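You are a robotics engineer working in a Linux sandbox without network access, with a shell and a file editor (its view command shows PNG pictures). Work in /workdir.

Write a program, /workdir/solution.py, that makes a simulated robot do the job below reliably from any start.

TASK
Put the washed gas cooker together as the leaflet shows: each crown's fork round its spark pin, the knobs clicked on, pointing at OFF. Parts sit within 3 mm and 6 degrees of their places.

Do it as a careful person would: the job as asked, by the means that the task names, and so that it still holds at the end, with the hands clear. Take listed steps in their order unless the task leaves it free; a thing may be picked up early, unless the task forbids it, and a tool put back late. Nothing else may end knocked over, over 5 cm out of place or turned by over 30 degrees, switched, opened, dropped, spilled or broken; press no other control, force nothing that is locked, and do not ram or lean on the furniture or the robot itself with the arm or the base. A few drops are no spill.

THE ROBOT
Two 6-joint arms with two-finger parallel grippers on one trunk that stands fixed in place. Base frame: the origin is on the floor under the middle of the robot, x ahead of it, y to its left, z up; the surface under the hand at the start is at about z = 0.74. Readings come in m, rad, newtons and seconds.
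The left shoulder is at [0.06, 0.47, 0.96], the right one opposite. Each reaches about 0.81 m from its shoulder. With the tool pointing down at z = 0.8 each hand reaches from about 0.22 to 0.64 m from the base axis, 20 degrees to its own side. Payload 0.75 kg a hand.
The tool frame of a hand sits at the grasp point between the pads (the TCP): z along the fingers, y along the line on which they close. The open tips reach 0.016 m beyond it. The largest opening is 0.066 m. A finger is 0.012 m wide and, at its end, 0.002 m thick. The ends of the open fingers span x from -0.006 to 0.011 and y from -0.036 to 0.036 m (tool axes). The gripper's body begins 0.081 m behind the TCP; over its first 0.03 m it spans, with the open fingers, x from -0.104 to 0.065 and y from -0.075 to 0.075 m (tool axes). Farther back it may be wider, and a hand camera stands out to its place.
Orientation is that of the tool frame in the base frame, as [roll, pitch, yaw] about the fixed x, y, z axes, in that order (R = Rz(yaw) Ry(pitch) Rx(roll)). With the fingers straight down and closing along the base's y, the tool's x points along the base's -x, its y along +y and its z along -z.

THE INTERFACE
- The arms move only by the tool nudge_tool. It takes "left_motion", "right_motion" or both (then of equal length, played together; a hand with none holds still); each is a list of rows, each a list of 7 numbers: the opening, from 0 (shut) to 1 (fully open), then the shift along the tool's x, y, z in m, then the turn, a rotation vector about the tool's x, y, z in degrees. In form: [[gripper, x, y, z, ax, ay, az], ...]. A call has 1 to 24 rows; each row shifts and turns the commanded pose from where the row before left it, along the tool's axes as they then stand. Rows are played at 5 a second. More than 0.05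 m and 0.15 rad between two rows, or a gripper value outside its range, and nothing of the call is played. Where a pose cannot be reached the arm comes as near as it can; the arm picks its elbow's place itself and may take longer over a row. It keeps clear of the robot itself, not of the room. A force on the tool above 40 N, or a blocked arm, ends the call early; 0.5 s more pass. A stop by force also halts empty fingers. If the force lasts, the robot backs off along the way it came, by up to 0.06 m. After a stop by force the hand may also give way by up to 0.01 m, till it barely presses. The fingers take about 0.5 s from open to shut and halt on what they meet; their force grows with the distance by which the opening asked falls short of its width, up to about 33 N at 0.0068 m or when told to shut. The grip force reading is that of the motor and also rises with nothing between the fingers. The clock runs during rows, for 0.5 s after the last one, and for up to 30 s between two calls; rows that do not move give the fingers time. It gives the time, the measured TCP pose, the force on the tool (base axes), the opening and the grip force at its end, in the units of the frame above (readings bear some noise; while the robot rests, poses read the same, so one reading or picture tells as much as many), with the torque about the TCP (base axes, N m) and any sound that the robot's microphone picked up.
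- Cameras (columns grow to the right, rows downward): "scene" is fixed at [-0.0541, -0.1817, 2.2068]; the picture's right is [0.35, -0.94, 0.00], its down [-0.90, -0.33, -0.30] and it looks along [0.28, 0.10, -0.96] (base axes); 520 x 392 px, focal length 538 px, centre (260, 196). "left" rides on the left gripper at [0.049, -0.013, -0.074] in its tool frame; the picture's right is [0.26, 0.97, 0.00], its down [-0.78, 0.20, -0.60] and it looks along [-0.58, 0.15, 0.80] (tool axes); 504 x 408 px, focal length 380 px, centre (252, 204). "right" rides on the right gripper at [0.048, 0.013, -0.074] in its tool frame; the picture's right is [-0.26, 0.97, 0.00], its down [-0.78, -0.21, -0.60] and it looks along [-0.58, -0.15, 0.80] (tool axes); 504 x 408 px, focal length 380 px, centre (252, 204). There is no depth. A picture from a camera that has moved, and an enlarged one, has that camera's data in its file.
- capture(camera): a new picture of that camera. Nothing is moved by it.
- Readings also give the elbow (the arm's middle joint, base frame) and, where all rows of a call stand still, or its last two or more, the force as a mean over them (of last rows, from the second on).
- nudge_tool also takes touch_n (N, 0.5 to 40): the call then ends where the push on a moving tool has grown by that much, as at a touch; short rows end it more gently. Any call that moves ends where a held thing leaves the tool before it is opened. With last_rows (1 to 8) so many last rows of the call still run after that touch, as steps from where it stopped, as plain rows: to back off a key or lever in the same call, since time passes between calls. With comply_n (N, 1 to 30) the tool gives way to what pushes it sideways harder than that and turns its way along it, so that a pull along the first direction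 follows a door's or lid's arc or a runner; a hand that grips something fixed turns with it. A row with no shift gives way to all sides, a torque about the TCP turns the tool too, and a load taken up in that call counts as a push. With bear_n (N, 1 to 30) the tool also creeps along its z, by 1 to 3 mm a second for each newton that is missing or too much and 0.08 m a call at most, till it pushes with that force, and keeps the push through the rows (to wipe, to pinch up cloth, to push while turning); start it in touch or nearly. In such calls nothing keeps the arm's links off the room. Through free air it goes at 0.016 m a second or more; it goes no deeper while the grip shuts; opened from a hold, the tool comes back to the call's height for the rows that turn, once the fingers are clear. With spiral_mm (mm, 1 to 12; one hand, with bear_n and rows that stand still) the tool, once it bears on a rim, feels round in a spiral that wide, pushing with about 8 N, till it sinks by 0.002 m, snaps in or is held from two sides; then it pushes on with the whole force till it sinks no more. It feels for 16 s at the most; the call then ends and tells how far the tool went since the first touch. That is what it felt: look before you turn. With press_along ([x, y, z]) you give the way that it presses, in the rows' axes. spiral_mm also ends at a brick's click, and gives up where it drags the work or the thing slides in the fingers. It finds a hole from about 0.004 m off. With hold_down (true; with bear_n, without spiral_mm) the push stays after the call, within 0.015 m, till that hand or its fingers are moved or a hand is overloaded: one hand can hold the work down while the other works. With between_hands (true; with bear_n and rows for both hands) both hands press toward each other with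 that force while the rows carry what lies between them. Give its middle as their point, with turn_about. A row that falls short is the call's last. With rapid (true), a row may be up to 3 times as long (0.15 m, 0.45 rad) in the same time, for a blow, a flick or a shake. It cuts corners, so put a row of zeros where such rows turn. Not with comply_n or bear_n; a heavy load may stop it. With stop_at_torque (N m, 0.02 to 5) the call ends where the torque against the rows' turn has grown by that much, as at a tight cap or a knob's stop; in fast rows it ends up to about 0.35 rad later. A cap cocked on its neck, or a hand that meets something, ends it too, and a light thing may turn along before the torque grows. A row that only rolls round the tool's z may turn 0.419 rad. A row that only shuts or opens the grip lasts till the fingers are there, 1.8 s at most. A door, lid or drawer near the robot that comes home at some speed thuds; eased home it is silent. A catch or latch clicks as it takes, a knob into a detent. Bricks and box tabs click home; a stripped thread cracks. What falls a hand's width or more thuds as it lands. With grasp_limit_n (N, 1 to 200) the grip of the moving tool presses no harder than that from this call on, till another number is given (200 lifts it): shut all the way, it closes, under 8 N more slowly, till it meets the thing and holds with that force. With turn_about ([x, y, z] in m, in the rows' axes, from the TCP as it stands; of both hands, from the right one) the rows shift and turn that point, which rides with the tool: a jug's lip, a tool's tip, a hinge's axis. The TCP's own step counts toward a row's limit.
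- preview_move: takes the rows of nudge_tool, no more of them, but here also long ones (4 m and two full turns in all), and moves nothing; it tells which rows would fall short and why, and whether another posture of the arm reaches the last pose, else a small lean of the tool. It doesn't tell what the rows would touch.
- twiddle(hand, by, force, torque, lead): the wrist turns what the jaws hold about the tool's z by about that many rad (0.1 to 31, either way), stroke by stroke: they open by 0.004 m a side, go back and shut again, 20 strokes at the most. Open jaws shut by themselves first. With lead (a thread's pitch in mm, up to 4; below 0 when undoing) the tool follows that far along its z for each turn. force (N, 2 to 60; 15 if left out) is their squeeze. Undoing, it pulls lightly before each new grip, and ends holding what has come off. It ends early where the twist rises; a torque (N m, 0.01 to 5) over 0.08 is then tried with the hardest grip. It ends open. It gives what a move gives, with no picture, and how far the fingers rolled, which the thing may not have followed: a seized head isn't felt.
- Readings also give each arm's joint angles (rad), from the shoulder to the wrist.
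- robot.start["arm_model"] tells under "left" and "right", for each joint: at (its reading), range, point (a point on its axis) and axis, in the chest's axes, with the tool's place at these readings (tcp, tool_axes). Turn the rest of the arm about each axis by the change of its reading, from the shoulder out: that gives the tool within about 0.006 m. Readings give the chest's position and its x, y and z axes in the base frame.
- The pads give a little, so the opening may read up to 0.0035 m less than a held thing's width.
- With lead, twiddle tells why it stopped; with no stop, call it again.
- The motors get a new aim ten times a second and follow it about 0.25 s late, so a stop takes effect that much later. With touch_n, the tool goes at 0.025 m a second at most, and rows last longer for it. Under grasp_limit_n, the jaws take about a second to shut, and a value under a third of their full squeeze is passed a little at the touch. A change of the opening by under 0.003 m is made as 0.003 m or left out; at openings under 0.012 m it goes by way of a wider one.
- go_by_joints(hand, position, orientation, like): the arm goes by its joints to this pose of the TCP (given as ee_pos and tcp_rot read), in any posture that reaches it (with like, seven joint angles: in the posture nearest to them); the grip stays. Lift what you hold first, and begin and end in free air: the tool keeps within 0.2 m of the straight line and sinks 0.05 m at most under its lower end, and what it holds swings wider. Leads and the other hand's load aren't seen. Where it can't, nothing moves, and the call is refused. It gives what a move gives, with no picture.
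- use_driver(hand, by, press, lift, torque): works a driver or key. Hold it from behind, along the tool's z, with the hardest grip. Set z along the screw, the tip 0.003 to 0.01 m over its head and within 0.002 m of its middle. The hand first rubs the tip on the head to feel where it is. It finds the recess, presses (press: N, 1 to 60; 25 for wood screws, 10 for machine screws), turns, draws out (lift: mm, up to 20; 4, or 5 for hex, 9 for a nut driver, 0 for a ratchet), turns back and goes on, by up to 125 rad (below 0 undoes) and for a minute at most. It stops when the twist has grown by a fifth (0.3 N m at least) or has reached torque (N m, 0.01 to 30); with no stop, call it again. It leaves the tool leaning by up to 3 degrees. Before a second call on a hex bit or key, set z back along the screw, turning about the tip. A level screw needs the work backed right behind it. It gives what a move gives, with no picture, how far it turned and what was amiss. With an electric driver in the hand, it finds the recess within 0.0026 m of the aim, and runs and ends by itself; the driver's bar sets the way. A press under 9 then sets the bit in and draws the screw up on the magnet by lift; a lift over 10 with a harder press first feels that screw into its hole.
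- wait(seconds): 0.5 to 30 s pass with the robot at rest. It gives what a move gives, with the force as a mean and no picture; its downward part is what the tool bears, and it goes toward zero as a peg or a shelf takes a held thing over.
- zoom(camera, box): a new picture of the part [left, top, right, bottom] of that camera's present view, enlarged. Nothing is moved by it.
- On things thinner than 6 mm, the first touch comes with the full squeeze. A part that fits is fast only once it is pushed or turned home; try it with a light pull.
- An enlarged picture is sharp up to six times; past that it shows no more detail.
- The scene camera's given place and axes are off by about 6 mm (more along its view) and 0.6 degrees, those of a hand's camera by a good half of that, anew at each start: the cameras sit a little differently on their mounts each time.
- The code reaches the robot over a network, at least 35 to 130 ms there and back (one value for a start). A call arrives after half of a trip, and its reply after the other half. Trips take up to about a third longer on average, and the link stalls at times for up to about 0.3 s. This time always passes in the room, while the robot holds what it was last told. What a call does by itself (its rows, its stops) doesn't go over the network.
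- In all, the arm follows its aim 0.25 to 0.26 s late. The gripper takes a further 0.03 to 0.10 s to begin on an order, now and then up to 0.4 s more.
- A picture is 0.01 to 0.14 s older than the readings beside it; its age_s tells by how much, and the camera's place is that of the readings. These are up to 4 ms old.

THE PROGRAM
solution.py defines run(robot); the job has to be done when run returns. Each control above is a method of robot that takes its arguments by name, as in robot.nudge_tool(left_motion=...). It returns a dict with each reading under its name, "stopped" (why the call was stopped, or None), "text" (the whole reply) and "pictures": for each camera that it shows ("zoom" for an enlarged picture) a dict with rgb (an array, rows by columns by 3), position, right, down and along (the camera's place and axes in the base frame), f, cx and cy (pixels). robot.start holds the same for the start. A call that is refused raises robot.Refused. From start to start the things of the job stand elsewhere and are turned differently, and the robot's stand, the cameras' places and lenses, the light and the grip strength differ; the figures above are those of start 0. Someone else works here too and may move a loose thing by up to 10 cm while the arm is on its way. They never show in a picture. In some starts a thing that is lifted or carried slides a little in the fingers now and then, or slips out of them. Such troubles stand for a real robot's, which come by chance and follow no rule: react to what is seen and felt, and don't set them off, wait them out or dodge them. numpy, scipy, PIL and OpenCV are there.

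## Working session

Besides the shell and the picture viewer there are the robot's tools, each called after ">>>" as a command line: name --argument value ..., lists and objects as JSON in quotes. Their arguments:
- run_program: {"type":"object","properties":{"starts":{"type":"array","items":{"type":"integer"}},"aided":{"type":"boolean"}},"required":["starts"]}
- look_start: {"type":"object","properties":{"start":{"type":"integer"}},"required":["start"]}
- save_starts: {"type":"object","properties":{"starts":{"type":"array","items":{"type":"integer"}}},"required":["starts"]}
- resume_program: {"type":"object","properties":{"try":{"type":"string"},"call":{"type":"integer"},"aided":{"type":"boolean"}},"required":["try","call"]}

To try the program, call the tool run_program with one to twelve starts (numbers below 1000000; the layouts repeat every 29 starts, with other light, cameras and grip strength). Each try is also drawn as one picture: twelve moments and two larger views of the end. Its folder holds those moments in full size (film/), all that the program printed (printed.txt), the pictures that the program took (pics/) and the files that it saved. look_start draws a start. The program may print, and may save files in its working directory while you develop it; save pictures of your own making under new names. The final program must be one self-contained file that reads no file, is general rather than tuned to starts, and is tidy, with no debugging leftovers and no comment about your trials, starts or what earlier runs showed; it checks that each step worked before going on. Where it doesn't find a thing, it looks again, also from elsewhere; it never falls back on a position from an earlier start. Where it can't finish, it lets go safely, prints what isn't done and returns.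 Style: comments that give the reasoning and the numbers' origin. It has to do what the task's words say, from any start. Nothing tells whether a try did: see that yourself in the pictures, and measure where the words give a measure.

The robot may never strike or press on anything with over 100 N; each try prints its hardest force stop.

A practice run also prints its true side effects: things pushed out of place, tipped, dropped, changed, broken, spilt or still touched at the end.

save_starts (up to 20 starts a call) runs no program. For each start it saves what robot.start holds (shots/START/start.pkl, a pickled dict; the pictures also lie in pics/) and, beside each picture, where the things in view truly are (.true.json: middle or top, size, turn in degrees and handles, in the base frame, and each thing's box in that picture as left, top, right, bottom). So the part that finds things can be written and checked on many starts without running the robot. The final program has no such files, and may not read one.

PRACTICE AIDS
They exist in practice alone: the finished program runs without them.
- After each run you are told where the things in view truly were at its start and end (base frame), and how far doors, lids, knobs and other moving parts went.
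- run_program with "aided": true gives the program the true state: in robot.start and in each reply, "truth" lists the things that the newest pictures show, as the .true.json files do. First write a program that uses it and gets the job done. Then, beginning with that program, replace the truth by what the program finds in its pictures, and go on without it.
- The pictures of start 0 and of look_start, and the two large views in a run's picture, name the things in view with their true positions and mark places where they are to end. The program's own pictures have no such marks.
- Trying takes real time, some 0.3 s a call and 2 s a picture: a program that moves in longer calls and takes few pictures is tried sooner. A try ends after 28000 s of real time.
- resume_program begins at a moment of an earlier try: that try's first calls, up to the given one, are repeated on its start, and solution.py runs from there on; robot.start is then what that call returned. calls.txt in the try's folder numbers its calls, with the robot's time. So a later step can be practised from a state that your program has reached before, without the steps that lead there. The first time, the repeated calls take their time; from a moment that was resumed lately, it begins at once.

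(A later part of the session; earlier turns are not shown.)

```bash
cd /workdir/dev && cat src/70_job.py
```

```text
# ---------------------------------------------------------------- the job

# Views of the cooker that tell an arm's errors apart: how far to the arm's own side of the
# cooker's middle, from how far, and the hand's turn and lean in degrees.
CALIBRATION_VIEWS = ((0.12, 0.2, 0, -10), (0.15, 0.14, 0, 0), (0.15, 0.14, -80, 0),
                     (0.15, 0.14, 80, 0), (0.0, 0.14, 0, 20), (0.08, 0.12, -30, 0))
# A hand's camera takes in some 25 by 15 cm from 22 cm away.
SEARCH_PLACES = [np.array(place) for place in itertools.product((0.25, 0.39, 0.53, 0.67), np.arange(-0.6, 0.61, 0.2))]
# Three parts take up to a dozen moves and looks; the rest is for trouble.
MOVES_PER_STEP, TROUBLES_PER_PART = 40, 8


class Job:
    def __init__(self, robot):
        self.hands = [Hand(robot, side) for side in ("left", "right")]
        # A fit to a picture that shows next to nothing may fail numerically; another look mends that too.
        self.mishaps = (Trouble, robot.Refused, ValueError, cv2.error)
        self.scene, self.calibration = Scene(robot), Calibration(self.hands)
        self.parts = ([kind(size) for kind in (Crown, Cap) for size in SIZES]
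                      + [kind() for kind in (Support, Knob) for _ in BURNERS])
        self.room = Room(self.calibration, self.parts)
        for hand in self.hands:
            hand.room = self.room

    def park(self, but=None):
        for hand in self.hands:
            if hand is not but:
                hand.park()

    def calibration_views(self, hand):
        self.park(but=hand)
        views = []
        for aside, distance, turn, lean in CALIBRATION_VIEWS:
            aim = apply(self.room.cooker, (-30 * MM, 0, 0))
            aim[1] = np.clip(aim[1] - hand.sign * aside, -0.3, 0.3)
            pose = hand.overlook(aim, distance, turn * DEG, lean * DEG)
            if pose is not None:
                hand.travel(pose)
                views.append(hand.picture())
        mounts = [find_mount(hand, view) for view in views]
        say('  mounts', [(round(m.share, 2), (m.pose[:3, 3] / MM).round(1).tolist()) for m in mounts])  #DBG
        hand.mount = max(mounts, key=lambda fit: fit.hits).pose
        return [hand.prepared(view) for view in views]

    def calibrate(self, scout):
        """Find the cooker with `scout`, the fixed camera or a hand, and calibrate all three by it."""
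        for hand in self.hands:
            hand.settle()
        self.park()
        self.calibration.restart(scout.find_cooker())
        self.park()
        self.scene.map(self.room)
        views = [(hand, k, view) for hand in self.hands for k, view in enumerate(self.calibration_views(hand))]
        for hand, k, view in views:
            self.calibration.update(hand, view, cooker_outline(self.room.sizes), wide=k < 4)
        # Each burner has the socket whose rims fit best, and no two are alike.
        hits = np.array([[sum(view.fit(lambda eye: joined(socket_edges(y, size, eye)), self.room.cooker,
                                       [0.5 * MM] * 3 + [1e-4] * 3, reaches=(3, 2, 2)).hits for _, _, view in views)
                          for size in SIZES] for y in BURNERS])
        order = max(itertools.permutations(range(3)), key=lambda order: hits[range(3), order].sum())
        self.room.sizes = [SIZES[k] for k in order]
        # A second pass starts near the answer, and has the sockets to go by.
        self.calibration.forget()
        fits = [self.calibration.update(hand, view, cooker_outline(self.room.sizes)) for hand, _, view in views]
        say('  sizes', self.room.sizes, hits.round().tolist(), [round(f.share, 2) for f in fits])  #DBG
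        if sum(fit.good for fit in fits) <= len(fits) / 2:
            raise Trouble("the hands do not see the cooker where it seemed to be")
        self.calibration.anchor()
        self.park()
        self.scene.align(self.room)

    def survey(self):
        """With the fixed camera, see which parts have left their places, and look for those."""
        self.park()
        candidates = self.scene.map(self.room)

        def is_at(part, place, is_ring):
            # This camera's places are good to 1 cm, and the middles of two parts are at least 32 mm apart.
            return (part.pose is not None and isinstance(part, Support) == is_ring
                    and norm(part.pose[:2, 3] - place) < 25 * MM)

        for part in self.parts:
            if part.pose is not None and not self.room.on_cooker(part.pose[:3, 3]):
                if not any(is_at(part, *candidate) for candidate in candidates):
                    part.lose()
        for place, is_ring in candidates:
            missing = [part for part in self.parts if part.pose is None and isinstance(part, Support) == is_ring]
            if missing and not any(is_at(part, place, is_ring) for part in self.parts):
                guess = level(self.room.ground(place))
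                view = self.scene.zoom(guess, 85 * MM)
                keep('zoom', view, guess)  #DBG
                self.identify(view, guess, missing, STANDING * (1, 1, 0.2, 0.2, 0.2, 1))

    def identify(self, view, guess, missing, spread):
        """If one of the missing parts shows near a guessed pose, enter it there."""
        free = view.free.copy()
        if not self.room.on_cooker(guess[:3, 3]):
            view.hide(apply(self.room.cooker, COOKER_BOX))
        kinds = {part.name: part for part in missing}.values()
        fits = {part: part.locate(view, guess, 12 * MM, spread) for part in kinds}
        say('  blob', guess[:2, 3] / MM, [(p.name[0] + p.name[-3:], round(f.share, 2), round(f.merit)) for p, f in fits.items()])  #DBG
        part = max(fits, key=lambda part: fits[part].merit)
        if fits[part].tells:
            part.pose = fits[part].pose
            note('seen', part, fits[part], guess, view)  #DBG
        view.free, view.fields = free, {}

    def visit(self, place, distance, turn=0.0):
        """Bring the nearer hand's camera over a place. Returns that hand, or None if it cannot get there."""
        aim = self.room.ground(place)
        hand = min(self.hands, key=lambda hand: norm(aim - hand.shoulder))
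        pose = hand.overlook(aim, distance, turn)
        if pose is None:
            return None
        self.park(but=hand)
        hand.grip, hand.opening = 1.0, FULL_OPENING
        hand.travel(pose)
        return hand

    def search(self, part):
        """Look for a part with the hands' cameras, first where it was last seen."""
        last = part.last_seen[:2] if part.last_seen is not None else self.room.cooker[:2, 3]
        for place in [last] + sorted(SEARCH_PLACES, key=lambda place: norm(place - last)):
            hand = self.visit(place, 0.18)
            if hand is None:
                continue
            view = hand.look()
            self.room.hide_parts(view)
            # The bare sockets would pass for crowns.
            for y in BURNERS:
                view.hide(apply(self.room.cooker, ring((0, y, SOCKET_HEIGHT), SOCKET["large"], 12)[0]))
            keep('search', view, part.name)  #DBG
            # What slips from a slow, low hand comes to lie close by, but may tip over.
            reach = max(45 * MM, part.radius)
            fallen = place is last and part.locate_fallen(view, last, self.room.floors(last, reach), reach)
            if fallen:
                part.pose = fallen.pose
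                return
            for guess in likely_poses(view, part, self.room):
                others = [each for each in self.parts if each.pose is None and each is not part]
                self.identify(view, guess, others + [part], ANYHOW)
                if part.pose is not None:
                    return
        raise Trouble("it was not found")

    def assign(self, part):
        """Crowns and caps go by size. Supports and knobs go where they have least far to go."""
        def home(y):
            return level((STEM_X * isinstance(part, Knob), y, part.rise))

        def cost(each, y):
            # One that is at a seat already keeps it.
            far = norm((self.room.cooker @ home(y) - each.pose)[:2, 3]) if each.pose is not None else 1.0
            return far ** 2 - (far < each.radius + 10 * MM)

        if part.size:
            part.home = home(BURNERS[self.room.sizes.index(part.size)])
        else:
            parts = [each for each in self.parts if each.name == part.name]
            order = min(itertools.permutations(BURNERS), key=lambda order: sum(map(cost, parts, order)))
            part.home = home(order[parts.index(part)])
        if isinstance(part, Cap):
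            # The crown's play in its socket is about as large as the error in measuring it.
            crown = next(each for each in self.parts if isinstance(each, Crown) and each.size == part.size)
            part.home[:2, 3] = (part.home + inv(self.room.cooker) @ crown.pose)[:2, 3] / 2

    def advance(self, part):
        """Take a part one move nearer to its seat."""
        if part.pose is None:
            self.search(part)
        self.assign(part)
        move, final = plan(self.room, self.hands, part)
        hand, thing, grip = move.arm, move.part, move.grip
        say(part.name, hand.side, 'final' if final else 'relay', f'cost {move.cost:.1f} lean {np.arccos(-move.grasp[2, 2]) / DEG:.0f} grip {[*thing.grips, *thing.shoves].index(move.grip)} t={hand.reply["time"]:.0f}', 'RAKE' * (thing is not part))  #DBG
        self.park(but=hand)
        hand.opening = grip.opening or FULL_OPENING
        hand.grip = hand.opening / FULL_OPENING
        aimed, measured = aim_of(move), thing.measured

        def strays(move, far, turn):
            change = to_twist(inv(aimed) @ aim_of(move))
            return norm(change[:3]) > far or norm(change[3:]) > turn

        hand.go_to_view(aimed)
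        hand.find(thing, 20 * MM)
        # A plan made on a rough sighting is made anew; if it turns out much otherwise, so is the view.
        if not measured or strays(move, 10 * MM, 8 * DEG):
            move, final = plan(self.room, self.hands, part)
            say('  anew', move.arm.side, final, f'cost {move.cost:.1f} lean {np.arccos(-move.grasp[2, 2]) / DEG:.0f}', T6(inv(aimed) @ aim_of(move)))  #DBG
            if move.arm is not hand or move.grip is not grip or strays(move, 12 * MM, 16 * DEG):
                return
        if grip in part.shoves:
            hand.shove(part, move)
            hand.find(part, 20 * MM)
            return
        hand.take(thing, move)
        if thing is not part:
            hand.rake(part, move)
        elif not final:
            hand.set_down(move.target)
            hand.find(part, 12 * MM)
        else:
            hand.seat(move)
            if not part.seated:
                self.confirm(part)

    def confirm(self, part):
        """Look at a part on its seat again. Only what looks amiss from two sides is taken up anew."""
        for turn in (0.0, -50 * DEG):
            hand = self.visit(self.room.seat(part)[:2, 3], 0.14, turn)
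            if hand:
                hand.check(part)
            if part.seated:
                break

    def recover(self, part):
        """Free the hands, and look afresh for the part that gave trouble."""
        for hand in self.hands:
            hand.empty()
        self.park()
        part.lose()
        # A second trouble may come from the fixed camera's mistake.
        if part.troubles % 2:
            self.survey()

    def step(self, parts):
        """Seat some parts, then confirm each, as a later move may have knocked it. Returns whether they all sit."""
        def urgency(part):
            # Loose parts come first; one that keeps giving trouble lets the others pass, which may clear its way.
            return (1, part.pose[1, 3]) if part.seated else (0, part.troubles // 3)

        sure, troubled = [], None
        for _ in range(MOVES_PER_STEP):
            waiting = [part for part in parts if part not in sure and part.troubles < TROUBLES_PER_PART]
            if not waiting:
                break
            part = troubled or min(waiting, key=urgency)
            try:
                if troubled:
                    self.recover(part)
                    troubled = None
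                elif part.seated:
                    self.confirm(part)
                    sure += [part] if part.seated else []
                else:
                    sure = []
                    self.advance(part)
            except self.mishaps as trouble:
                print(f"{part.name}: {trouble}")
                say('TROUBLE', part.name, trouble if isinstance(trouble, Trouble) else _tb.format_exc())  #DBG
                troubled = part
                part.troubles += 1
                part.shunned += [hand.pose for hand in self.hands if not hand.parked]
        return len(sure) == len(parts)

    def finish(self):
        """Leave the hands empty and clear, and tell what is not done."""
        for _ in range(3):
            with contextlib.suppress(*self.mishaps):
                for hand in self.hands:
                    hand.empty()
                self.park()
                break
        for part in self.parts:
            if not part.seated:
                print(f"Not done: a {part.name} is not on its seat.")

    def work(self):
        for scout in (self.scene, *self.hands, self.scene):
            try:
                self.calibrate(scout)
                self.survey()
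                break
            except self.mishaps as trouble:
                print(trouble)
        else:
            return
        # The leaflet's four steps, and a last look at all that the caps do not cover.
        for first, last in ((0, 3), (3, 6), (6, 9), (9, 12), (3, 12)):
            if not self.step(self.parts[first:last]):
                return


def run(robot):
    job = Job(robot)
    try:
        job.work()
    except Exception as error:
        # Whatever it was, nothing may be left hanging in the fingers.
        print(f"Stopped early: {error!r}")
        say('TROUBLE crash', _tb.format_exc())  #DBG
    job.finish()
```

```bash
cd /workdir/dev && cat src/55_room.py src/50_survey.py
```

```text
# ---------------------------------------------------------------- room to move

class Room:
    """How high things stand over each spot. The hand comes from above, so that is all it needs.

    `relief` maps the height of what is no part of the job, and `bare` the distance to it."""

    def __init__(self, calibration, parts):
        self.calibration, self.parts, self.sizes = calibration, parts, [None] * 3
        self.relief = np.zeros(MAP.shape[:2])
        self.bare = np.zeros(MAP.shape[:2])

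    @property
    def cooker(self):
        return self.calibration.cooker

    @property
    def table(self):
        return self.cooker[2, 3] - COOKER_HEIGHT

    def seat(self, part):
        return self.cooker @ part.home

    def hide_parts(self, view, but=()):
        for part in self.parts:
            if part not in but and part.pose is not None:
                for hull in part.hulls:
                    view.hide(apply(part.pose, hull), 5)

    def on_cooker(self, places, margin=0.0):
        local = (places[..., :2] - self.cooker[:2, 3]) @ self.cooker[:2, :2]
        return ((local[..., 0] > COOKER_FRONT - margin) & (local[..., 0] < COOKER_BACK + margin)
                & (abs(local[..., 1]) < COOKER_SIDE + margin))

    def floor(self, places, margin=0.0):
        return self.table + COOKER_HEIGHT * self.on_cooker(places, margin)

    def ground(self, place):
        return np.r_[place, self.floor(place)]

    def floors(self, place, reach):
        """The heights on which a part may have come down near a place; a dish or another part adds some 12 mm."""
        heights = sorted({self.floor(place, margin) for margin in (-reach, reach)})
        return heights + [heights[-1] + 12 * MM]

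    @staticmethod
    def read(image, places):
        cells = np.round((places[..., :2] - MAP[0, 0]) / CELL).astype(int)
        return image[tuple(np.moveaxis(np.clip(cells, 0, np.array(image.shape) - 1), -1, 0))]

    def posts(self, *without):
        """The cooker's fittings and the parts as upright cylinders: x, y, radius, top."""
        fittings = np.array([each for y in BURNERS for each in (
            (0, y, DISH_FOOT, DISH_HEIGHT), (0, y, SOCKET["large"], SOCKET_HEIGHT),
            (PIN_X["medium"], y, 7 * MM, PIN_HEIGHT), (STEM_X, y, STEM_RADIUS, STEM_HEIGHT))] + [INLET])
        fittings[:, [0, 1, 3]] = apply(self.cooker, fittings[:, [0, 1, 3]])
        return np.vstack([fittings] + [part.posts() for part in self.parts
                                       if part not in without and part.pose is not None])

    def headroom(self, points, margin, without=None):
        """By how much the lowest of the points (last axis but one) clears what stands within `margin` of it."""
        height = np.maximum(self.floor(points, margin), self.table + self.read(self.relief, points))
        height = np.maximum(height, DECK_TOP * (points[..., 0] < DECK_FRONT + margin))
        low, high = points[..., :2].reshape(-1, 2).min(0), points[..., :2].reshape(-1, 2).max(0)
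        for x, y, radius, top in self.posts(without):
            if np.all(low - radius - margin < (x, y)) and np.all((x, y) < high + radius + margin):
                near = np.hypot(points[..., 0] - x, points[..., 1] - y) < radius + margin
                height = np.maximum(height, top * near)
        return (points[..., 2] - height).min(-1)

    def is_free(self, places, part, gap, without=None):
        """Whether a part could stand flat at these places, `gap` from others, on the bare table or the cooker's top."""
        free = ~self.on_cooker(places, part.radius + 2 * gap) & (self.read(self.bare, places) > part.radius + gap)
        # What lies below the table's front edge may look like table. It surely reaches as far as the cooker does.
        free &= (places[..., :2] - self.cooker[:2, 3]) @ self.cooker[:2, 0] > COOKER_FRONT + part.radius + gap
        free |= self.on_cooker(places, -part.foot - 8 * MM)
        free &= places[..., 0] > DECK_FRONT + part.radius + 2 * gap
        for x, y, radius, _ in self.posts(part, without):
            free &= np.hypot(places[..., 0] - x, places[..., 1] - y) > radius + part.radius + gap
        return free

    def spots(self, part, shoulders, goal):
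        """A few places to set a part down at, handy for the arms at these shoulders and else near the goal."""
        places = MAP[::2, ::2].reshape(-1, 2)
        # A gap of 14 mm lets an open finger in.
        spots = np.c_[places, self.floor(places)][self.is_free(places, part, 14 * MM)]
        # An upright hand works best at up to 0.5 m from its shoulder.
        far = np.max([np.hypot(*(spots - shoulder)[:, :2].T) for shoulder in shoulders], 0).clip(0.5)
        chosen = []
        for spot in spots[np.argsort(far + 0.1 * np.linalg.norm(spots - goal, axis=1))]:
            if all(norm(spot - other) > 50 * MM for other in chosen):
                chosen.append(spot)
                if len(chosen) == 6:
                    break
        return chosen


# ---------------------------------------------------------------- choosing grasps

HEADINGS = np.arange(72) * 5 * DEG
LEANS = np.r_[np.arange(0, 25, 5), np.arange(25, 51, 2.5)] * DEG
# Costs are in units of a lean of 30 degrees, and grow with its square.
# Setting a part down and taking it anew is worth as much as a lean of 45 degrees.
RELAY_COST = 2.25
# What it costs to pass closer than this to something; the hand strays by a few millimetres.
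# Brushing past is the last resort: the rounded edges guide the soft arm by.
BRUSHING_COST = 20.0
MARGINS = ((12 * MM, 1.0), (8 * MM, 2.0), (5 * MM, 4.0), (2 * MM, BRUSHING_COST), (-1.5 * MM, np.inf))
# `grasp` is the hand's pose in the part's frame, and `target` the pose to which the part goes.
# For a rake, `draw` holds the ring's stroke and the shift that it gives to what lies in it.
Move = collections.namedtuple("Move", "cost arm part grip grasp target draw", defaults=[None])
# From here in the grasp's frame the camera sees a part whole, beyond the fingertips.
VIEWPOINT = frame((10 * MM, 0, -55 * MM))
# Where the hands meet: between the shoulders, and well in from the table's edge.
MEETING = np.array([0.46, 0.0, TABLE_GUESS + 0.18])


def aim_of(move):
    """The hand's pose at the beginning of a move; shoves are made level."""
    return (move.part.stance() if move.grip.width else upright(move.part.pose)) @ move.grasp


def spun(table, yaw):
    """A table over headings in the room, read by headings about a part that has this yaw."""
    return np.roll(table, -int(round(yaw / HEADINGS[1])), 0)


class Hold:
    """One arm with one grip on one part. Its tables run over all headings and leans."""

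    def __init__(self, room, arm, part, grip):
        self.room, self.arm, self.part, self.grip = room, arm, part, grip
        self.grasps = np.array([[grip.pose(heading, lean) for lean in LEANS] for heading in HEADINGS])
        axes, places = self.grasps[..., :3, :3].swapaxes(-1, -2), self.grasps[..., None, :3, 3]
        self.points, shut = (arm.hull(opening) @ axes + places for opening in (grip.opening, grip.width))
        # All but the fingers' ends keeps a margin below it too; heights are surer than places.
        self.sag = 0.6 * np.outer(arm.hull(grip.opening)[:, 2] < -10 * MM, UP)
        self.own = np.where(part.in_the_way(self.points) | part.in_the_way(shut), np.inf, grip.cost)
        if grip.headings:
            self.own[~np.isin(np.round(HEADINGS / DEG), grip.headings)] = np.inf

    def costs(self, place, tilt=np.eye(3), seated=False):
        """How awkward it is to take or leave the part at a place."""
        costs = np.full(self.own.shape, np.inf)
        poses = frame(place, tilt) @ self.grasps
        near = self.arm.stretch(poses) < STRETCH
        if near.any() and not (seated and self.grip.makeshift):
            # On a seat, the fingertips are meant to come close to the burner's own fittings.
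            minded = self.points[0, 0, :, 2] > (30 * MM if seated else 0)
            points, sag = (self.points[near] @ tilt.T + place)[:, minded], self.sag[minded]
            costs[near] = sum(np.where(self.room.headroom(points - margin * sag, margin, self.part) > 0, 0, cost)
                              for margin, cost in MARGINS)
            for h, l in np.argwhere(np.isfinite(costs)):
                costs[h, l] += self.arm.strain(poses[h, l]) + (lean_of(poses[h, l]) / (30 * DEG)) ** 2
        # Trouble would merely repeat itself in the same pose, so the hand is turned by some 25 degrees.
        for pose in self.part.shunned:
            if norm(pose[:3, 3] - place) < 0.12:
                costs += np.exp(((poses[..., :3, :3] * pose[:3, :3]).sum((2, 3)) - 3) / (25 * DEG) ** 2)
        if seated:
            # Within 2 cm of full stretch the hand moves in jerks, too coarse for a seat.
            costs += (LEANS / self.part.easy_lean) ** 4 + ((self.arm.stretch(poses) - 0.56).clip(0) / 0.01) ** 2
        return costs

    def least(self, place, yaw):
        """The cost of the cheapest grasp, were the part to lie so."""
        return (spun(self.costs(place), yaw) + self.own).min()

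    def best(self, here, yaw, there, place, yaws):
        """The cheapest move between two tables, over the yaws at which it may end. The grasp
        stays the same, so its lean does too, and its heading turns with the part."""
        taken = spun(here, yaw) + self.own
        totals = np.array([taken + spun(there, each) for each in yaws])
        k, h, l = np.unravel_index(totals.argmin(), totals.shape)
        return Move(totals[k, h, l], self.arm, self.part, self.grip, self.grasps[h, l], level(place, yaws[k]))


def plan(room, arms, part):
    """The next move for a part, and whether it ends on the seat or only at a spot on the way."""
    holds = [Hold(room, arm, part, grip) for arm in arms for grip in part.grips]
    seat, yaw = room.seat(part)[:3, 3], yaw_of(part.pose)
    seat_yaws = yaw_of(room.cooker) + np.arange(0, 2 * np.pi - 1e-6, part.period or HEADINGS[1])
    # Its height is the least sure of its measures, and it cannot be lower than what it stands on.
    place = np.r_[part.pose[:2, 3], max(part.pose[2, 3], room.floor(part.pose[:3, 3]))]
    taking = [hold.costs(place, part.stance()[:3, :3] @ rot_z(-yaw)) for hold in holds]
    # One that is overturned goes to the other hand, which any grasp allows.
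    seating = [np.zeros(hold.own.shape) if part.overturned else hold.costs(seat, seated=True) for hold in holds]

    def cheapest(starts, start_yaw, ends, place, yaws):
        return min((hold.best(here, start_yaw, there, place, yaws) for hold, here, there in zip(holds, starts, ends)),
                   key=lambda move: move.cost)

    def handiest(tables):
        return holds[int(np.argmin([table.min() for table in tables]))].arm.shoulder

    best = direct = cheapest(taking, yaw, seating, seat, seat_yaws)
    if direct.cost > min((spun(here, yaw) + hold.own).min() for hold, here in zip(holds, taking)) + RELAY_COST:
        for spot in room.spots(part, (handiest(taking), handiest(seating)), seat):
            there = [hold.costs(spot) for hold in holds]
            for turn in HEADINGS[::2] if part.period else [0.0]:
                first = cheapest(taking, yaw, there, spot, [turn] if part.period else HEADINGS)
                second = cheapest(there, turn, seating, seat, seat_yaws)
                cost = first.cost + RELAY_COST + second.cost + norm(spot - seat)
                if cost < best.cost:
                    best = first._replace(cost=cost)
    for moves in (shoves_for, rakes_for):
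        if best.cost > BRUSHING_COST:
            best = min([best, *moves(room, holds, part, place)], key=lambda move: move.cost)
    if not np.isfinite(best.cost):
        raise Trouble("no grasp reaches it")
    return best, best is direct


def shoves_for(room, holds, part, place):
    """Close behind the cooker and far from both shoulders, there may be room for shut fingers
    only. These are the moves by which they shove the part to where one of the holds can take it."""
    yaw = yaw_of(part.pose)
    for arm, grip in itertools.product(dict.fromkeys(hold.arm for hold in holds), part.shoves):
        pusher = Hold(room, arm, part, grip)
        costs = spun(pusher.costs(place), yaw) + pusher.own
        for h, length in itertools.product(np.argsort(costs.min(1))[:2], (20 * MM, 30 * MM, 42 * MM)):
            away = rot_z(yaw + HEADINGS[h]) @ unit(np.array([grip.back, -grip.aside, 0]))
            way = place + np.outer((0.5, 1), away * length)
            is_clear = room.is_free(way, part, 2 * MM).all() and np.all(room.floor(way) == room.floor(place))
            if is_clear and np.isfinite(costs[h].min()):
                cost = costs[h].min() + min(hold.least(way[1], yaw) for hold in holds)
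                yield Move(cost, arm, part, grip, pusher.grasps[h, costs[h].argmin()], level(way[1], yaw))


def rakes_for(room, holds, part, place):
    """A pot support lengthens the hand's reach by 5 cm. These are the moves that put its ring
    round a part, with the place to which the ring then draws that part."""
    arm = min((hold.arm for hold in holds), key=lambda arm: norm(arm.shoulder - place))
    tools = [each for each in room.parts if isinstance(each, Support) and each.pose is not None and not each.seated]
    if isinstance(part, Support) or not tools:
        return
    tool = min(tools, key=lambda each: norm(arm.shoulder - each.pose[:3, 3]))
    hold = Hold(room, arm, tool, tool.grips[0])
    taking = hold.costs(tool.pose[:3, 3])
    for turn, length in itertools.product(np.arange(-80, 81, 20) * DEG, np.arange(30, 121, 30) * MM):
        inward = rot_z(turn) @ unit((arm.shoulder - place) * (1, 1, 0))
        # The ring comes down clear of the part by twice what the fixed camera may err.
        way = place + np.outer(np.linspace(-13 * MM, length, 6) + RING_BORE - part.radius, inward)
        # Its radius is that of the prongs, which stand out by 4 mm.
        if room.is_free(way, tool, -2 * MM, part).all():
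            move = hold.best(taking, yaw_of(tool.pose), hold.costs(way[0]) + hold.costs(way[-1]), way[0], HEADINGS)
            after = min(each.least(place + length * inward, yaw_of(part.pose)) for each in holds)
            say('   rakes', room.parts.index(tool), round(turn / DEG), length, f'{move.cost:.1f} {after:.1f}')  #DBG
            # The part may stray in the ring, so 10 cm more of drawing count as much as a lean of 30 degrees.
            yield move._replace(cost=move.cost + after + 10 * length, draw=(way[-1] - way[0], length * inward))


def plan_handover(room, giver, taker, model, held):
    """The pose in which the giver holds a part out, and the move by which the taker takes it from
    the other side. `model` is that part the right way up, and `held` its pose in the giver's hand."""
    hold, options = Hold(room, taker, model, model.grips[0]), []
    # While both hands close the same way, the giver's fingers lie between the taker's.
    crossed = np.arccos(np.clip(abs((held @ hold.grasps)[..., 1, 1]), 0, 1))
    own = (hold.own + (crossed / (30 * DEG)) ** 2 + (LEANS / (30 * DEG)) ** 2)[::3, :6]
    for heading, lean in itertools.product(HEADINGS[::3], np.arange(-90, 91, 15) * DEG):
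        axes = hand_axes(heading, lean)
        offer = frame(MEETING - axes @ held[:3, 3], axes)
        strain = giver.strain(offer)
        for h, l in np.argwhere(own + strain < 6):
            pose = offer @ held @ hold.grasps[3 * h, l]
            # The hands share the half turn evenly.
            leans = (lean ** 2 + lean_of(pose) ** 2) / (60 * DEG) ** 2
            cost = own[h, l] + strain + leans + taker.strain(pose) + taker.strain(pose @ VIEWPOINT)
            options.append((cost, offer, pose, hold.grasps[3 * h, l]))
    cost, offer, pose, grasp = min(options, key=lambda option: option[0])
    if not np.isfinite(cost):
        raise Trouble("the other hand cannot take it")
    # As low as can be, in case it slips out.
    points = np.vstack([apply(offer, giver.hull(FULL_OPENING)), apply(pose, taker.hull(FULL_OPENING))])
    say('  handover', cost, giver.joints(offer) / DEG, taker.joints(pose) / DEG, lean_of(offer) / DEG, lean_of(pose) / DEG, lean_of(grasp) / DEG, room.headroom(points, 30 * MM, giver.part))  #DBG
    offer = shifted(offer, UP * (50 * MM - room.headroom(points, 30 * MM, giver.part)))
    return offer, Move(cost, taker, model, hold.grip, grasp, None)


# ---------------------------------------------------------------- the fixed camera

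# The table is at "about 0.74"; the cooker, once found, gives the exact height.
TABLE_GUESS = 0.74
# A map of all that the arms can reach.
CELL = 4 * MM
MAP = np.dstack(np.meshgrid(np.arange(0.05, 0.95, CELL), np.arange(-0.9, 0.9, CELL), indexing="ij"))
# How far the cooker may be from a guess: it slides and turns, but stays flat on the table.
COOKER_STANDING = np.array([5 * MM, 5 * MM, 0.2 * MM, 0.02 * DEG, 0.02 * DEG, 2 * DEG])


def disc(radius):
    steps = np.arange(-int(radius / CELL), int(radius / CELL) + 1) * CELL
    return (np.hypot(*np.meshgrid(steps, steps)) <= radius).astype(np.uint8)


def mean_over(image, outer, inner=0.0):
    """The mean of a map over a disc or ring round each cell."""
    steps = np.arange(-int(outer / CELL) - 1, int(outer / CELL) + 2) * CELL
    r = np.hypot(*np.meshgrid(steps, steps))
    kernel = np.clip((outer - r) / CELL + 0.5, 0, 1) * (np.clip((r - inner) / CELL + 0.5, 0, 1) if inner else 1)
    return cv2.filter2D(image.astype(np.float32), -1, kernel / kernel.sum())


def fit_cooker(view, guesses):
    """The best fit of the cooker near some guesses; its stems and edges tell which side is its front."""
    found = max((view.fit(cooker_outline(["medium"] * 3), guess @ level(yaw=turn), COOKER_STANDING)
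                 for guess in guesses for turn in (0, np.pi)), key=lambda fit: fit.hits)
    say('  cooker fit', found.hits, found.share, T6(found.pose))  #DBG
    # A quarter of an outline meets edges by chance alone.
    if found.share < 0.25:
        raise Trouble("the cooker was not found")
    return upright(found.pose)


def cooker_in(view):
    """Find the cooker anywhere in a view from well above, by its row of three dishes."""
    poses = np.tile(level((0, 0, TABLE_GUESS + COOKER_HEIGHT)), (MAP[..., 0].size, 1, 1))
    poses[:, :2, 3] = MAP.reshape(-1, 2)
    rims = circle((0, 0, DISH_HEIGHT / 2), (DISH_FOOT + DISH_TOP) / 2, 48)
    blur = max(1.0, round(2.5 * MM * view.f / (view.camera[2, 3] - TABLE_GUESS)))
    dishes = view.match(lambda eye: rims, poses, blur).reshape(MAP.shape[:2])
    best, yaws = np.zeros_like(dishes), np.zeros_like(dishes)
    for yaw in np.arange(0, np.pi, DEG):
        step = rot_z(yaw)[:2, 1] * BURNERS[0] / CELL
        row = sum(np.roll(dishes, np.round(k * step).astype(int), (0, 1)) for k in (-1, 0, 1))
        best, yaws = np.maximum(best, row), np.where(row > best, yaw, yaws)
    # Pot supports pass for dishes, so the whole outline decides among the likeliest rows.
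    peaks = (best * (best == cv2.dilate(best, disc(20 * MM)))).ravel()
    return fit_cooker(view, [poses[cell] @ level(yaw=yaws.flat[cell]) for cell in np.argsort(-peaks)[:8]])


class Scene:
    """The fixed camera. `error` takes its stated pose to the calibrated one."""

    def __init__(self, robot):
        self.robot, self.error, self.last, self.first = robot, frame(), None, None

    def look(self):
        self.last = View(self.robot.capture(camera="scene")["pictures"]["scene"])
        self.last.camera = self.error @ self.last.given
        return self.last

    def zoom(self, pose, reach):
        """An enlarged picture of what lies within `reach` of a place."""
        middle = self.last.project(apply(inv(self.error @ self.last.given), pose[:3, 3]))
        half, size = reach * self.last.scale(pose), self.last.rgb.shape[1::-1]
        box = np.r_[np.maximum(middle - half, 0), np.minimum(middle + half, size)]
        view = View(self.robot.zoom(camera="scene", box=box.tolist())["pictures"]["zoom"])
        view.camera = self.error @ view.given
        return view

    def find_cooker(self):
        rough = cooker_in(self.look())
        return fit_cooker(self.zoom(rough, COOKER_SIDE + 20 * MM), [rough])

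    def align(self, room):
        """Put the camera's pose right by the cooker; it is given to 1.5 cm and 0.6 degrees."""
        view, outline = self.zoom(room.cooker, COOKER_SIDE + 40 * MM), cooker_outline(room.sizes)
        guesses = grid(room.cooker, 30 * MM, MM)
        found = view.fit(outline, guesses[view.match(outline, guesses, 2.0).argmax()],
                         [5 * MM, 5 * MM, 15 * MM] + [0.6 * DEG] * 3)
        note('align', None, found, room.cooker, view, outline)  #DBG
        if found.share > 0.3:
            self.error = room.cooker @ inv(found.pose) @ self.error

    def moved_cooker(self, room):
        """The cooker's pose if it has plainly been moved, by up to the 10 cm that loose things may be; else None."""
        view, outline = self.zoom(room.cooker, COOKER_SIDE + 60 * MM), cooker_outline([None] * 3)
        guesses = np.concatenate([grid(room.cooker @ level(yaw=turn * DEG), 100 * MM, 4 * MM) for turn in (-4, 0, 4)])
        stayed = view.fit(outline, room.cooker, COOKER_STANDING / 20)
        moved = view.fit(outline, guesses[view.match(outline, guesses, 3.0).argmax()], COOKER_STANDING,
                         reaches=(8, 6, 5, 4, 3, 3, 2, 2))
        # The hands' cameras make up for 3 mm by themselves.
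        far = np.abs(apply(moved.pose, COOKER_BOX) - apply(room.cooker, COOKER_BOX)).max()
        note('moved', None, moved, room.cooker, view, outline); say('  stayed', stayed.hits, far / MM)  #DBG
        if far < 3 * MM or moved.share < 0.25 or moved.hits < 1.3 * stayed.hits:
            return None
        # The first picture no longer shows how it looks in its place.
        self.first = None
        return level((*moved.pose[:2, 3], room.cooker[2, 3]), yaw_of(moved.pose))

    def map(self, room):
        """Enter the bare table and what stands behind it in the room's maps. Returns places where parts may be."""
        view = self.look()
        self.first = self.first or view
        pixels = view.pixels(np.dstack([MAP, room.floor(MAP) + 10 * MM]))
        colours, seen = view.sample(view.rgb, pixels), view.sample(view.free, pixels) > 0
        view.hide(apply(room.cooker, COOKER_BOX), 1)
        cooker = seen & (view.sample(view.free, pixels) == 0)
        table = np.median(colours[room.on_cooker(MAP, 0.15) & seen & ~cooker], 0)
        # The cooker is compared with how it looked while bare.
        usual = np.where(cooker[..., None], view.sample(self.first.rgb, pixels), table)
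        strange = np.maximum(strangeness(colours, usual), ~seen)
        # No part is wider than 7 cm but for the supports' thin rings.
        foreign = cv2.morphologyEx(np.uint8(strange > 0.5), cv2.MORPH_OPEN, disc(36 * MM)) & ~cooker
        room.bare = CELL * cv2.distanceTransform(1 - foreign, cv2.DIST_L2, 3)
        foreign = cv2.dilate(foreign, disc(12 * MM))
        # The leaflet leans back at 70 degrees; whatever else lies beyond the bare table is taken for the same.
        behind = foreign * (MAP[..., 0] > room.cooker[0, 3] + 0.1)
        room.relief = np.minimum(np.tan(70 * DEG) * CELL * np.cumsum(behind, 0), 0.3)
        keep('map', strange, foreign, room.relief, ~cooker | room.on_cooker(MAP))  #DBG
        return [each for each in blobs(strange, ~cooker | room.on_cooker(MAP)) if not room.read(foreign, each[0])]


def strangeness(colours, usual):
    """0 where a colour is the usual one, or that in shadow; 1 where it is plainly another."""
    ratio = np.log((colours + 4.0) / (usual + 4.0))
    grey = ratio.mean(-1)
    hue = np.linalg.norm(ratio - grey[..., None], axis=-1)
    # A shadow keeps the hue, and over half of the brightness.
    return np.clip(np.maximum(hue / 0.15 - 0.6, abs(grey) / 0.4 - 1.2), 0, 1)


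def blobs(strange, shown):
    """Cells of a map round which something of a part's size stands out, the plainest first."""
    def mean(outer, inner=0.0):
        return mean_over(strange * shown, outer, inner) / np.maximum(mean_over(shown, outer, inner), 0.4)

    # Knobs, crowns and caps are 16 to 30 mm in radius; a support's ring runs from 55 to 60 mm.
    discs = [mean(r) - mean(r + 14 * MM, r + 5 * MM) for r in np.arange(15, 31, 5) * MM]
    rings = mean(61 * MM, 53 * MM) - mean(48 * MM, 38 * MM)
    found = []
    for score, is_ring in ((np.max(discs, 0), False), (rings, True)):
        peaks = (score == cv2.dilate(score, disc(28 * MM))) & (score > 0.2)
        found += [(score[tuple(cell)], MAP[tuple(cell)], is_ring) for cell in np.argwhere(peaks)]
    return [each[1:] for each in sorted(found, key=lambda each: -each[0])]


def likely_poses(view, part, room):
    """The three places in a view at which edges run most like the part's round outline."""
    pixels = np.argwhere(view.free[::3, ::3])[:, ::-1] * 3.0
    places = np.vstack([view.on_plane(pixels, height) for height in (room.table, room.cooker[2, 3])])
    # Beyond 45 cm a knob is under 30 pixels wide.
    near = np.linalg.norm(places - view.camera[:3, 3], axis=1) < 0.45
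    # The leaflet's drawings would pass for parts.
    is_open = room.read(room.relief, places) < 40 * MM
    places = places[near & is_open & (abs(places[:, 2] - room.floor(places)) < MM)]
    poses = np.tile(np.eye(4), (len(places), 1, 1))
    poses[:, :3, 3] = places
    scores = view.match(solid_outline(part.solids[:part.round_solids]), poses, 2.0) if len(poses) else []
    for _ in range(3 * (len(poses) > 0)):
        yield poses[scores.argmax()]
        scores[np.linalg.norm(places - places[scores.argmax()], axis=1) < 20 * MM] = -1
```

```bash
cd /workdir/dev && cat src/32_parts.py src/40_calib.py
```

```text
# ---------------------------------------------------------------- the loose parts

# How far a part may be from where it is expected: standing on a flat top, and lying anyhow.
STANDING = np.r_[5 * MM, 5 * MM, 2 * MM, 0.5 * DEG, 0.5 * DEG, 5 * DEG]
ANYHOW = np.r_[5 * MM, 5 * MM, 5 * MM, 8 * DEG, 8 * DEG, 8 * DEG]


class Grip:
    """A way to take a part; sizes are given in mm. The fingers open by `spare` more than `width`,
    and close with their tips `height` over its foot and `back` from its axis. Leaning, their edge
    dips at its rear end, so they go up and ahead by `lift` times the lean's sine.
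    A grip with a `cost` is the less sure one; a `makeshift` is good for fetching but not for seating.
    With no width, the shut fingers come down `aside` of the part, to shove it."""

    def __init__(self, width, height, lift=0.0, back=0.0, aside=0.0, spare=18.0,
                 headings=None, cost=0.0, makeshift=False):
        self.width, self.height, self.lift, self.back, self.aside = np.array([width, height, lift, back, aside]) * MM
        self.opening = min(FULL_OPENING, self.width + spare * MM) if width else 0.0
        self.headings, self.cost, self.makeshift = headings, cost, makeshift

    def pose(self, heading, lean):
        """The hand's pose in the part's frame."""
        axes, lift = hand_axes(heading, lean), self.lift * np.sin(lean)
        return frame(rot_z(heading) @ (lift - self.back, self.aside, self.height + lift) - axes @ TIP, axes)


def shoves(radius, height):
    """Ways to shove a round part, from its side or from more behind; the shut tips reach 4 mm from their middle."""
    return [Grip(0, height, lift=2.5, back=(radius + 7) * np.cos(angle), aside=(radius + 7) * np.sin(angle))
            for angle in np.array([-85, -72, -60, -45, 45, 60, 72, 85]) * DEG]


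def by_spigot(radius, shoulder):
    """The grip on an overturned part. The fingers open too little to get beside the shoulder round its spigot."""
    return Grip(2 * radius, shoulder + 1.1, lift=5, spare=13)


class Part:
    """A loose part. Its frame lies at the middle of its foot, with x along the fork
    or the knob's mark. The first `round_solids` of its solids look alike at any yaw.

    period     the yaw after which it repeats itself, 0 if it is round
    rise       the height of its foot over the cooker's top when it is seated
    sink       how far it goes down from first meeting its seat until it is home
    foot       the radius that it stands on
    easy_lean  the hand's lean up to which it is seated without trouble
    plain      the share of its outline that must fit for it to count as seen
    askew      how far it may sit rolled or turned between the pads
    peek       how far beyond its seat it is first held, for the camera to see that seat
    slack      the yaw from its seat that is accepted: 6 degrees less the measuring error
    """
    size, period, round_solids, easy_lean, shoves = None, 2 * np.pi, 1, 30 * DEG, ()
    plain, askew, peek, slack = 0.4, 3 * DEG, 0.0, 4.5 * DEG

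    def __init__(self):
        self.pose, self.last_seen, self.home = None, None, None
        self.measured, self.seated = False, False
        self.seatings, self.troubles, self.shunned = 0, 0, []
        self.name = f"{self.size} {self.kind}" if self.size else self.kind
        self.lay(overturned=False)

    def lay(self, overturned):
        """Set up its model. Crowns and caps can come to rest on their tops; their frame then lies there."""
        self.overturned, self.outline = overturned, solid_outline(self.solids)
        self.hulls = [hull for solid in self.solids for hull in solid.hulls()]
        self.corners = np.vstack(self.hulls)
        self.radius, self.height = np.hypot(*self.corners[:, :2].T).max(), self.corners[:, 2].max()

    def lose(self):
        """Forget where it is. A mere sighting may have been a mistake, so it does not count as the last place."""
        if self.pose is not None and (self.measured or self.last_seen is None):
            self.last_seen = self.pose[:3, 3]
        self.pose, self.measured, self.seated = None, False, False
        self.lay(overturned=False)

    def stance(self):
        """Its pose as a grasp has to reckon with it. The closing pads right a tilt of up to 12 degrees."""
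        return self.pose if tilt_of(self.pose) > 12 * DEG else upright(self.pose)

    def posts(self):
        """Upright cylinders (x, y, radius, top) that enclose the part."""
        return np.array([[*self.pose[:2, 3], self.radius, apply(self.pose, self.corners)[:, 2].max()]])

    def in_the_way(self, points):
        """Whether points of the hand (last axis but one) would meet the part where they should not."""
        return np.zeros(points.shape[:-2], bool)

    def locate(self, view, guess, reach, spread, trusted=False):
        """Find the part, at any yaw, within `reach` of a guessed pose. A `trusted` guess
        keeps its yaw unless the part has been moved or plainly shows another."""
        scale = view.scale(guess)
        blur = max(1.0, round(0.7 * MM * scale))
        centred = solid_outline(self.solids[:self.round_solids])
        guesses = grid(guess, reach, blur / scale)
        pose = guesses[view.match(centred, guesses, blur).argmax()]
        pose = view.fit(centred, pose, spread, reaches=(4, 3, 2)).pose
        if self.period:
            keys = solid_outline(self.solids[self.round_solids:], self.solids[:self.round_solids])
            turns = np.arange(0, self.period, 3 * DEG)
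            # A few points of a mostly hidden fork match well by chance, so their number counts too.
            turned = [pose @ level(yaw=turn) for turn in turns]
            counts = [len(keys(inv(each)[:3] @ view.camera[:, 3])[0]) for each in turned]
            scores = np.array([view.match(keys, [each], blur)[0] for each in turned]) * np.sqrt(counts)
            # A plain fork scores about 2; where it is hidden or faint, lettering can score 1 more than it.
            if trusted and norm((pose - guess)[:2, 3]) < 12 * MM:
                scores += 1.3 * np.exp(-0.5 * (wrap(turns, self.period) / (15 * DEG)) ** 2)
            pose = turned[np.argmax(scores)]
        return view.fit(self.outline, self.right_way_round(view, pose), spread)

    def locate_fallen(self, view, place, floors, reach):
        """Find the part within `reach` of a place, tipped over with its lowest point at one of some heights.
        Returns None unless it plainly fits, as one of so many poses will always fit fairly well."""
        centred, fits = solid_outline(self.solids[:self.round_solids]), []
        scale = view.scale(frame((*place, floors[0])))
        blur = max(2.0, round(self.radius / 30 * scale))
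        body = np.vstack([self.corners, ring((0, 0, 0), self.foot, 12)[0]]) - UP * self.height / 2
        # Propped on a dish or on the cooker's edge, a part leans by up to 60 degrees.
        for tilt, heading, floor in itertools.product(range(10, 60, 12), range(0, 360, 30), floors):
            axes = rot_z(heading * DEG) @ rot_y(tilt * DEG)
            middle = np.r_[place, floor - (body @ axes[2]).min()]
            guesses = grid(frame(middle - axes @ UP * self.height / 2, axes), reach, 1.5 * blur / scale)
            fits.append(view.fit(centred, guesses[view.match(centred, guesses, blur).argmax()], ANYHOW))
        fits.sort(key=lambda fit: -fit.merit)
        found = max((self.locate(view, fit.pose, 2 * MM, ANYHOW) for fit in fits[:6]), key=lambda fit: fit.merit)
        note('fallen', self, found, level((*place, floors[0])), view)  #DBG
        return found if found.tells and found.share > 0.5 else None

    def turned_over(self):
        """A model of it that lies the other way up."""
        model = copy.copy(self)
        model.lay(not self.overturned)
        return model

    def either_way_up(self, found, view, guess, reach, spread):
        """After trouble, see whether it fits better than in `found` when laid the other way up.
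        If so, it stays that way. Returns the better fit."""
        if self.troubles and isinstance(self, (Crown, Cap)):
            other = self.turned_over().locate(view, guess, reach, spread)
            say('  other way', not self.overturned, other.share, other.merit, found.share, found.merit)  #DBG
            # The black spigot on a black cap shows faintly, so a near tie speaks for it.
            if other.tells and other.share > 0.45 and other.merit > found.merit * (1.25 if self.overturned else 0.8):
                self.lay(not self.overturned)
                return other
        return found

    def right_way_round(self, view, pose):
        """Settle what the outline alone leaves open."""
        return pose

    def sits_on(self, seat):
        """Once down, a part is held within 1 mm. Caught on a rim, it is 4 mm aside or up,
        or tilts by 7 degrees or more. The limits lie between the two."""
        off = inv(seat) @ self.pose
        say('  OFF SEAT', T6(off)[:5], self.turn_from(seat, self.pose) / DEG)  #DBG
        return self.within_limits(norm(off[:2, 3]) / (2.7 * MM), off[2, 3] / (3.5 * MM),
                                  tilt_of(off) / (4.5 * DEG), self.turn_from(seat, self.pose) / self.slack)

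    def within_limits(self, *shares):
        """A small fault that stays the same however often the part is seated lies in the measuring."""
        return max(np.abs(shares)) < np.clip(0.8 + 0.2 * self.seatings, 1, 1.6)

    def turn_from(self, a, b):
        """The least yaw that takes the part from one pose to looking as in another."""
        return wrap(yaw_of(b) - yaw_of(a), self.period) if self.period else 0.0


class Crown(Part):
    kind = "crown"
    # Round the pin the fork has under 6 degrees of play; beside it, it would be over 15 off.
    slack = 9 * DEG
    # It has nearly the colour of the cooker's top.
    plain = 0.3
    # Its 9 mm spigot goes into the socket.
    sink, rise = 9 * MM, 7.6 * MM

    def __init__(self, size):
        self.size, self.foot = size, BORE[size]
        super().__init__()

    def lay(self, overturned):
        radius, hole = {"small": (21, 5.8), "medium": (25, 7.3), "large": (29, 8.8)}[self.size]
        if overturned:
            low, spigot = 7, hole + 2
            drums = [Drum(radius, 0, 12, crease=True), Drum(spigot, 12, 21, hole, crease=True)]
            self.grips, self.shoves = [by_spigot(spigot, 12)], shoves(radius, 5)
        else:
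            low = 9
            drums = [Drum(radius, 9, 14, hole, crease=True), Drum(radius - 0.45, 14, 21, radius - 8.2, crease=True)]
            # Along its whole wall, which leaves room to slide; or else higher up, at worst just over the fork.
            self.grips = [Grip(2 * radius, 6, lift=3), Grip(2 * radius, 11, cost=1),
                          Grip(2 * radius, 15.5, lift=5, cost=4, makeshift=True)]
            self.shoves = shoves(radius, 10)
        self.solids = drums + [Block((radius - 1, y, low), (radius + 11, y + 3, low + 5), 0.5, step=1.2)
                               for y in (4.2, -7.2)]
        self.round_solids = len(drums)
        super().lay(overturned)

    def posts(self):
        body, fork = self.solids[0].radius, apply(self.pose, (self.radius - 6 * MM, 0, 14 * MM))
        return np.array([[*self.pose[:2, 3], body, super().posts()[0, 3]], [*fork[:2], 9.5 * MM, fork[2]]])

    def in_the_way(self, points):
        """The fingers keep a millimetre off the fork."""
        x, y, z = np.moveaxis(points, -1, 0)
        low = z < self.solids[-1].bounds[1, 2] + MM
        return ((x > self.solids[0].radius / 2) & (x < self.radius + 2 * MM) & (abs(y) < 8.5 * MM) & low).any(-1)


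class Cap(Part):
    kind, period = "cap", 0
    # Its spigot goes into the recess in the crown's top.
    sink, rise = 7.5 * MM, 21.1 * MM

    def __init__(self, size):
        self.size = size
        super().__init__()

    def lay(self, overturned):
        radius = {"small": 21.5, "medium": 25.5, "large": 29.5}[self.size]
        spigot = radius - 9.5
        if overturned:
            self.solids = [Drum(radius, 0, 4.5, bevel=0.7), Drum(spigot, 4.5, 11, bevel=0.5, crease=True)]
            self.grips, self.shoves = [by_spigot(spigot, 4.5)], shoves(spigot, 6)
        else:
            self.solids = [Drum(radius, 6.5, 11, bevel=0.7)]
            # With the tips 3 mm below its rim; opened less, the fingers get into tighter places.
            self.grips = [Grip(2 * radius, 3.5, lift=2.5),
                          Grip(2 * radius, 3.5, lift=2.5, spare=8, cost=2, makeshift=True)]
            self.shoves = shoves(radius, 4.5)
        self.foot, self.round_solids = spigot * MM, len(self.solids)
        super().lay(overturned)


class Support(Part):
    kind, period, foot, easy_lean, askew = "pot support", np.pi / 2, 60 * MM, 25 * DEG, 0.5 * DEG
    # Its ring goes round the dish, with the prongs on the diagonals as in the leaflet.
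    sink, rise = DISH_HEIGHT, 1 * MM
    solids = [Drum(59.6, 0, 11, RING_BORE / MM, 0.3, crease=True),
              *(Block(low, (64, 2.25, 45), 1.1, yaw * DEG, 3.7, crease=True) for yaw in (45, 135, 225, 315)
                for low in ((55.5, -2.25, 1), (34.2, -2.25, 39)))]
    # By the inner end of the nearest prong, as close to its middle as can be.
    grips = [Grip(4.5, 32, back=42, headings=(45, 135, 225, 315))]


class Knob(Part):
    kind, foot, easy_lean, peek = "knob", 16 * MM, 15 * DEG, 18 * MM
    sink, rise = 13 * MM, 2.5 * MM
    solids = [Drum(16, 0, 12, bevel=0.7, crease=True), Block((-15.2, -5.7, 12), (15.2, 5.7, 25.5), 2.3, step=1.5),
              Block((2.3, -1.25, 25.5), (13.4, 1.25, 25.9), step=1.0)]
    # By its ridge, just over the disc, which then bears the push onto the stem; the fingers open
    # too little to get beside the disc. Or else by the disc.
    grips = [Grip(11.4, 14, lift=3, spare=14, headings=(0, 180)), Grip(32, 3.5, lift=2.5, cost=0.5, makeshift=True)]
    shoves, clicked = shoves(16, 5), False

    def sits_on(self, seat):
        """A knob that has clicked is on its stem, so it only has to be still there and point at OFF."""
        say('  OFF SEAT', T6(inv(seat) @ self.pose))  #DBG
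        return self.clicked and self.within_limits(norm((self.pose - seat)[:3, 3]) / (8 * MM),
                                                   self.turn_from(seat, self.pose) / self.slack)

    def right_way_round(self, view, pose):
        """The ridge looks alike from both ends but for its white mark."""
        mark = line((4 * MM, 0, 26 * MM), (12 * MM, 0, 26 * MM), 9)[0]
        return max((pose, pose @ level(yaw=np.pi)), key=lambda each: view.brightness(apply(each, mark)))


# ---------------------------------------------------------------- calibration

def find_mount(arm, view):
    """The camera's true pose in the hand, from where the open fingers show."""
    view.camera = arm.nominal_mount
    outline = finger_outline(arm.width)
    steps = np.arange(-9, 9.1, 1.5) * MM
    guesses = [frame(shift) for shift in itertools.product(steps, repeat=3)]
    start = guesses[view.match(outline, guesses, 2.0).argmax()]
    # The mount is off by about 3 mm and a quarter of a degree.
    found = view.fit(outline, frame(), [3 * MM] * 3 + [0.25 * DEG] * 3, start, (8, 6, 5, 4, 3, 3, 2, 2))
    found.pose = inv(found.pose) @ arm.nominal_mount
    return found


class Calibration:
    """A Kalman filter over the cooker's place and both arms' errors, fed with
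    pictures of the cooker from the hands."""

    COOKER_SPREAD = np.array([15 * MM, 15 * MM, 3 * MM, 1.5 * DEG])
    # What a single view departs from the model by: play in the joints, noise in the readings.
    VIEW_SPREAD = np.array([0.5 * MM] * 3 + [0.2 * DEG] * 3)

    def __init__(self, arms):
        self.arms = arms
        self.restart(level((0, 0, TABLE_GUESS + COOKER_HEIGHT)))

    def restart(self, cooker):
        self._enter(np.r_[cooker[:3, 3], yaw_of(cooker), 0 * ARM_ERRORS, 0 * ARM_ERRORS])
        self.forget()

    def forget(self):
        self.covariance = np.diag(np.r_[self.COOKER_SPREAD, ARM_ERRORS, ARM_ERRORS] ** 2)

    def _enter(self, state):
        self.state = state
        for arm in self.arms:
            arm.errors = state[self._slots(arm)]

    def anchor(self):
        """Keep the cooker where it is reckoned to be, so that all further news goes to the arms."""
        links = self.covariance[:, :4]
        self.covariance = self.covariance - links @ np.linalg.solve(links[:4], links.T)

    def move_cooker(self, cooker):
        self._enter(np.r_[cooker[:3, 3], yaw_of(cooker), self.state[4:]])

    @property
    def cooker(self):
        return level(self.state[:3], self.state[3])

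    def _slots(self, arm):
        return 4 + len(ARM_ERRORS) * self.arms.index(arm) + np.arange(len(ARM_ERRORS))

    def _cooker_in_hand(self, arm, reading, state):
        return inv(arm.actual(reading, state[self._slots(arm)])) @ level(state[:3], state[3])

    def update(self, arm, view, outline, wide=False):
        """Fit the cooker in a view from `arm`. If it fits, learn from it and move the
        view's camera to where the fit shows it to be."""
        expected = self._cooker_in_hand(arm, view.reading, self.state)
        slopes = np.zeros((6, len(self.state)))
        for k in np.r_[:4, self._slots(arm)]:
            nudged = self.state + 1e-5 * np.eye(len(self.state))[k]
            slopes[:, k] = to_twist(inv(expected) @ self._cooker_in_hand(arm, view.reading, nudged)) / 1e-5
        spread = slopes @ self.covariance @ slopes.T + spread_at(expected, self.VIEW_SPREAD)
        cooker = self.cooker
        view.camera = cooker @ inv(expected) @ arm.mount
        if wide:
            # Before calibration the camera may look 10 degrees amiss.
            turns = np.arange(-13, 13.1, 0.5) * DEG
            guesses = [view.camera @ from_twist([0, 0, depth, 0, 0, roll]) for roll in np.arange(-6, 7, 2) * DEG
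                       for depth in (-10 * MM, 0, 10 * MM)]
            pans = np.tile(np.eye(4), (len(turns) ** 2, 1, 1))
            pans[:, :3, :3] = Rotation.from_rotvec([(a, b, 0) for a in turns for b in turns]).as_matrix()
            guesses = np.concatenate([g @ pans @ inv(view.camera) @ cooker for g in guesses])
            scores = view.match(outline, guesses, 2.5)
            fits = [view.fit(outline, cooker, 4 * spread, guesses[k], (10, 8, 6, 5, 4, 3, 3, 2, 2))
                    for k in np.argsort(-scores)[:12:2]]
        else:
            guesses = grid(cooker, 4 * MM, 0.5 * MM)
            starts = (cooker, guesses[view.match(outline, guesses, 1.0).argmax()])
            fits = [view.fit(outline, cooker, 4 * spread, start, (5, 4, 3, 3, 2, 2)) for start in starts]
        # Edge points err alike by about 2 pixels, hence the factors of 4.
        found = max(fits, key=lambda fit: fit.hits)
        found.good = found.hits > 15 and found.share > 0.3
        if found.good:
            after = np.linalg.inv(np.linalg.inv(spread) + found.information / 4)
            gain = self.covariance @ slopes.T @ np.linalg.inv(spread)
            self._enter(self.state + gain @ to_twist(inv(cooker) @ found.pose))
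            self.covariance = self.covariance - gain @ (spread - after) @ gain.T
            view.camera = self.cooker @ inv(found.pose) @ view.camera
        return found
```

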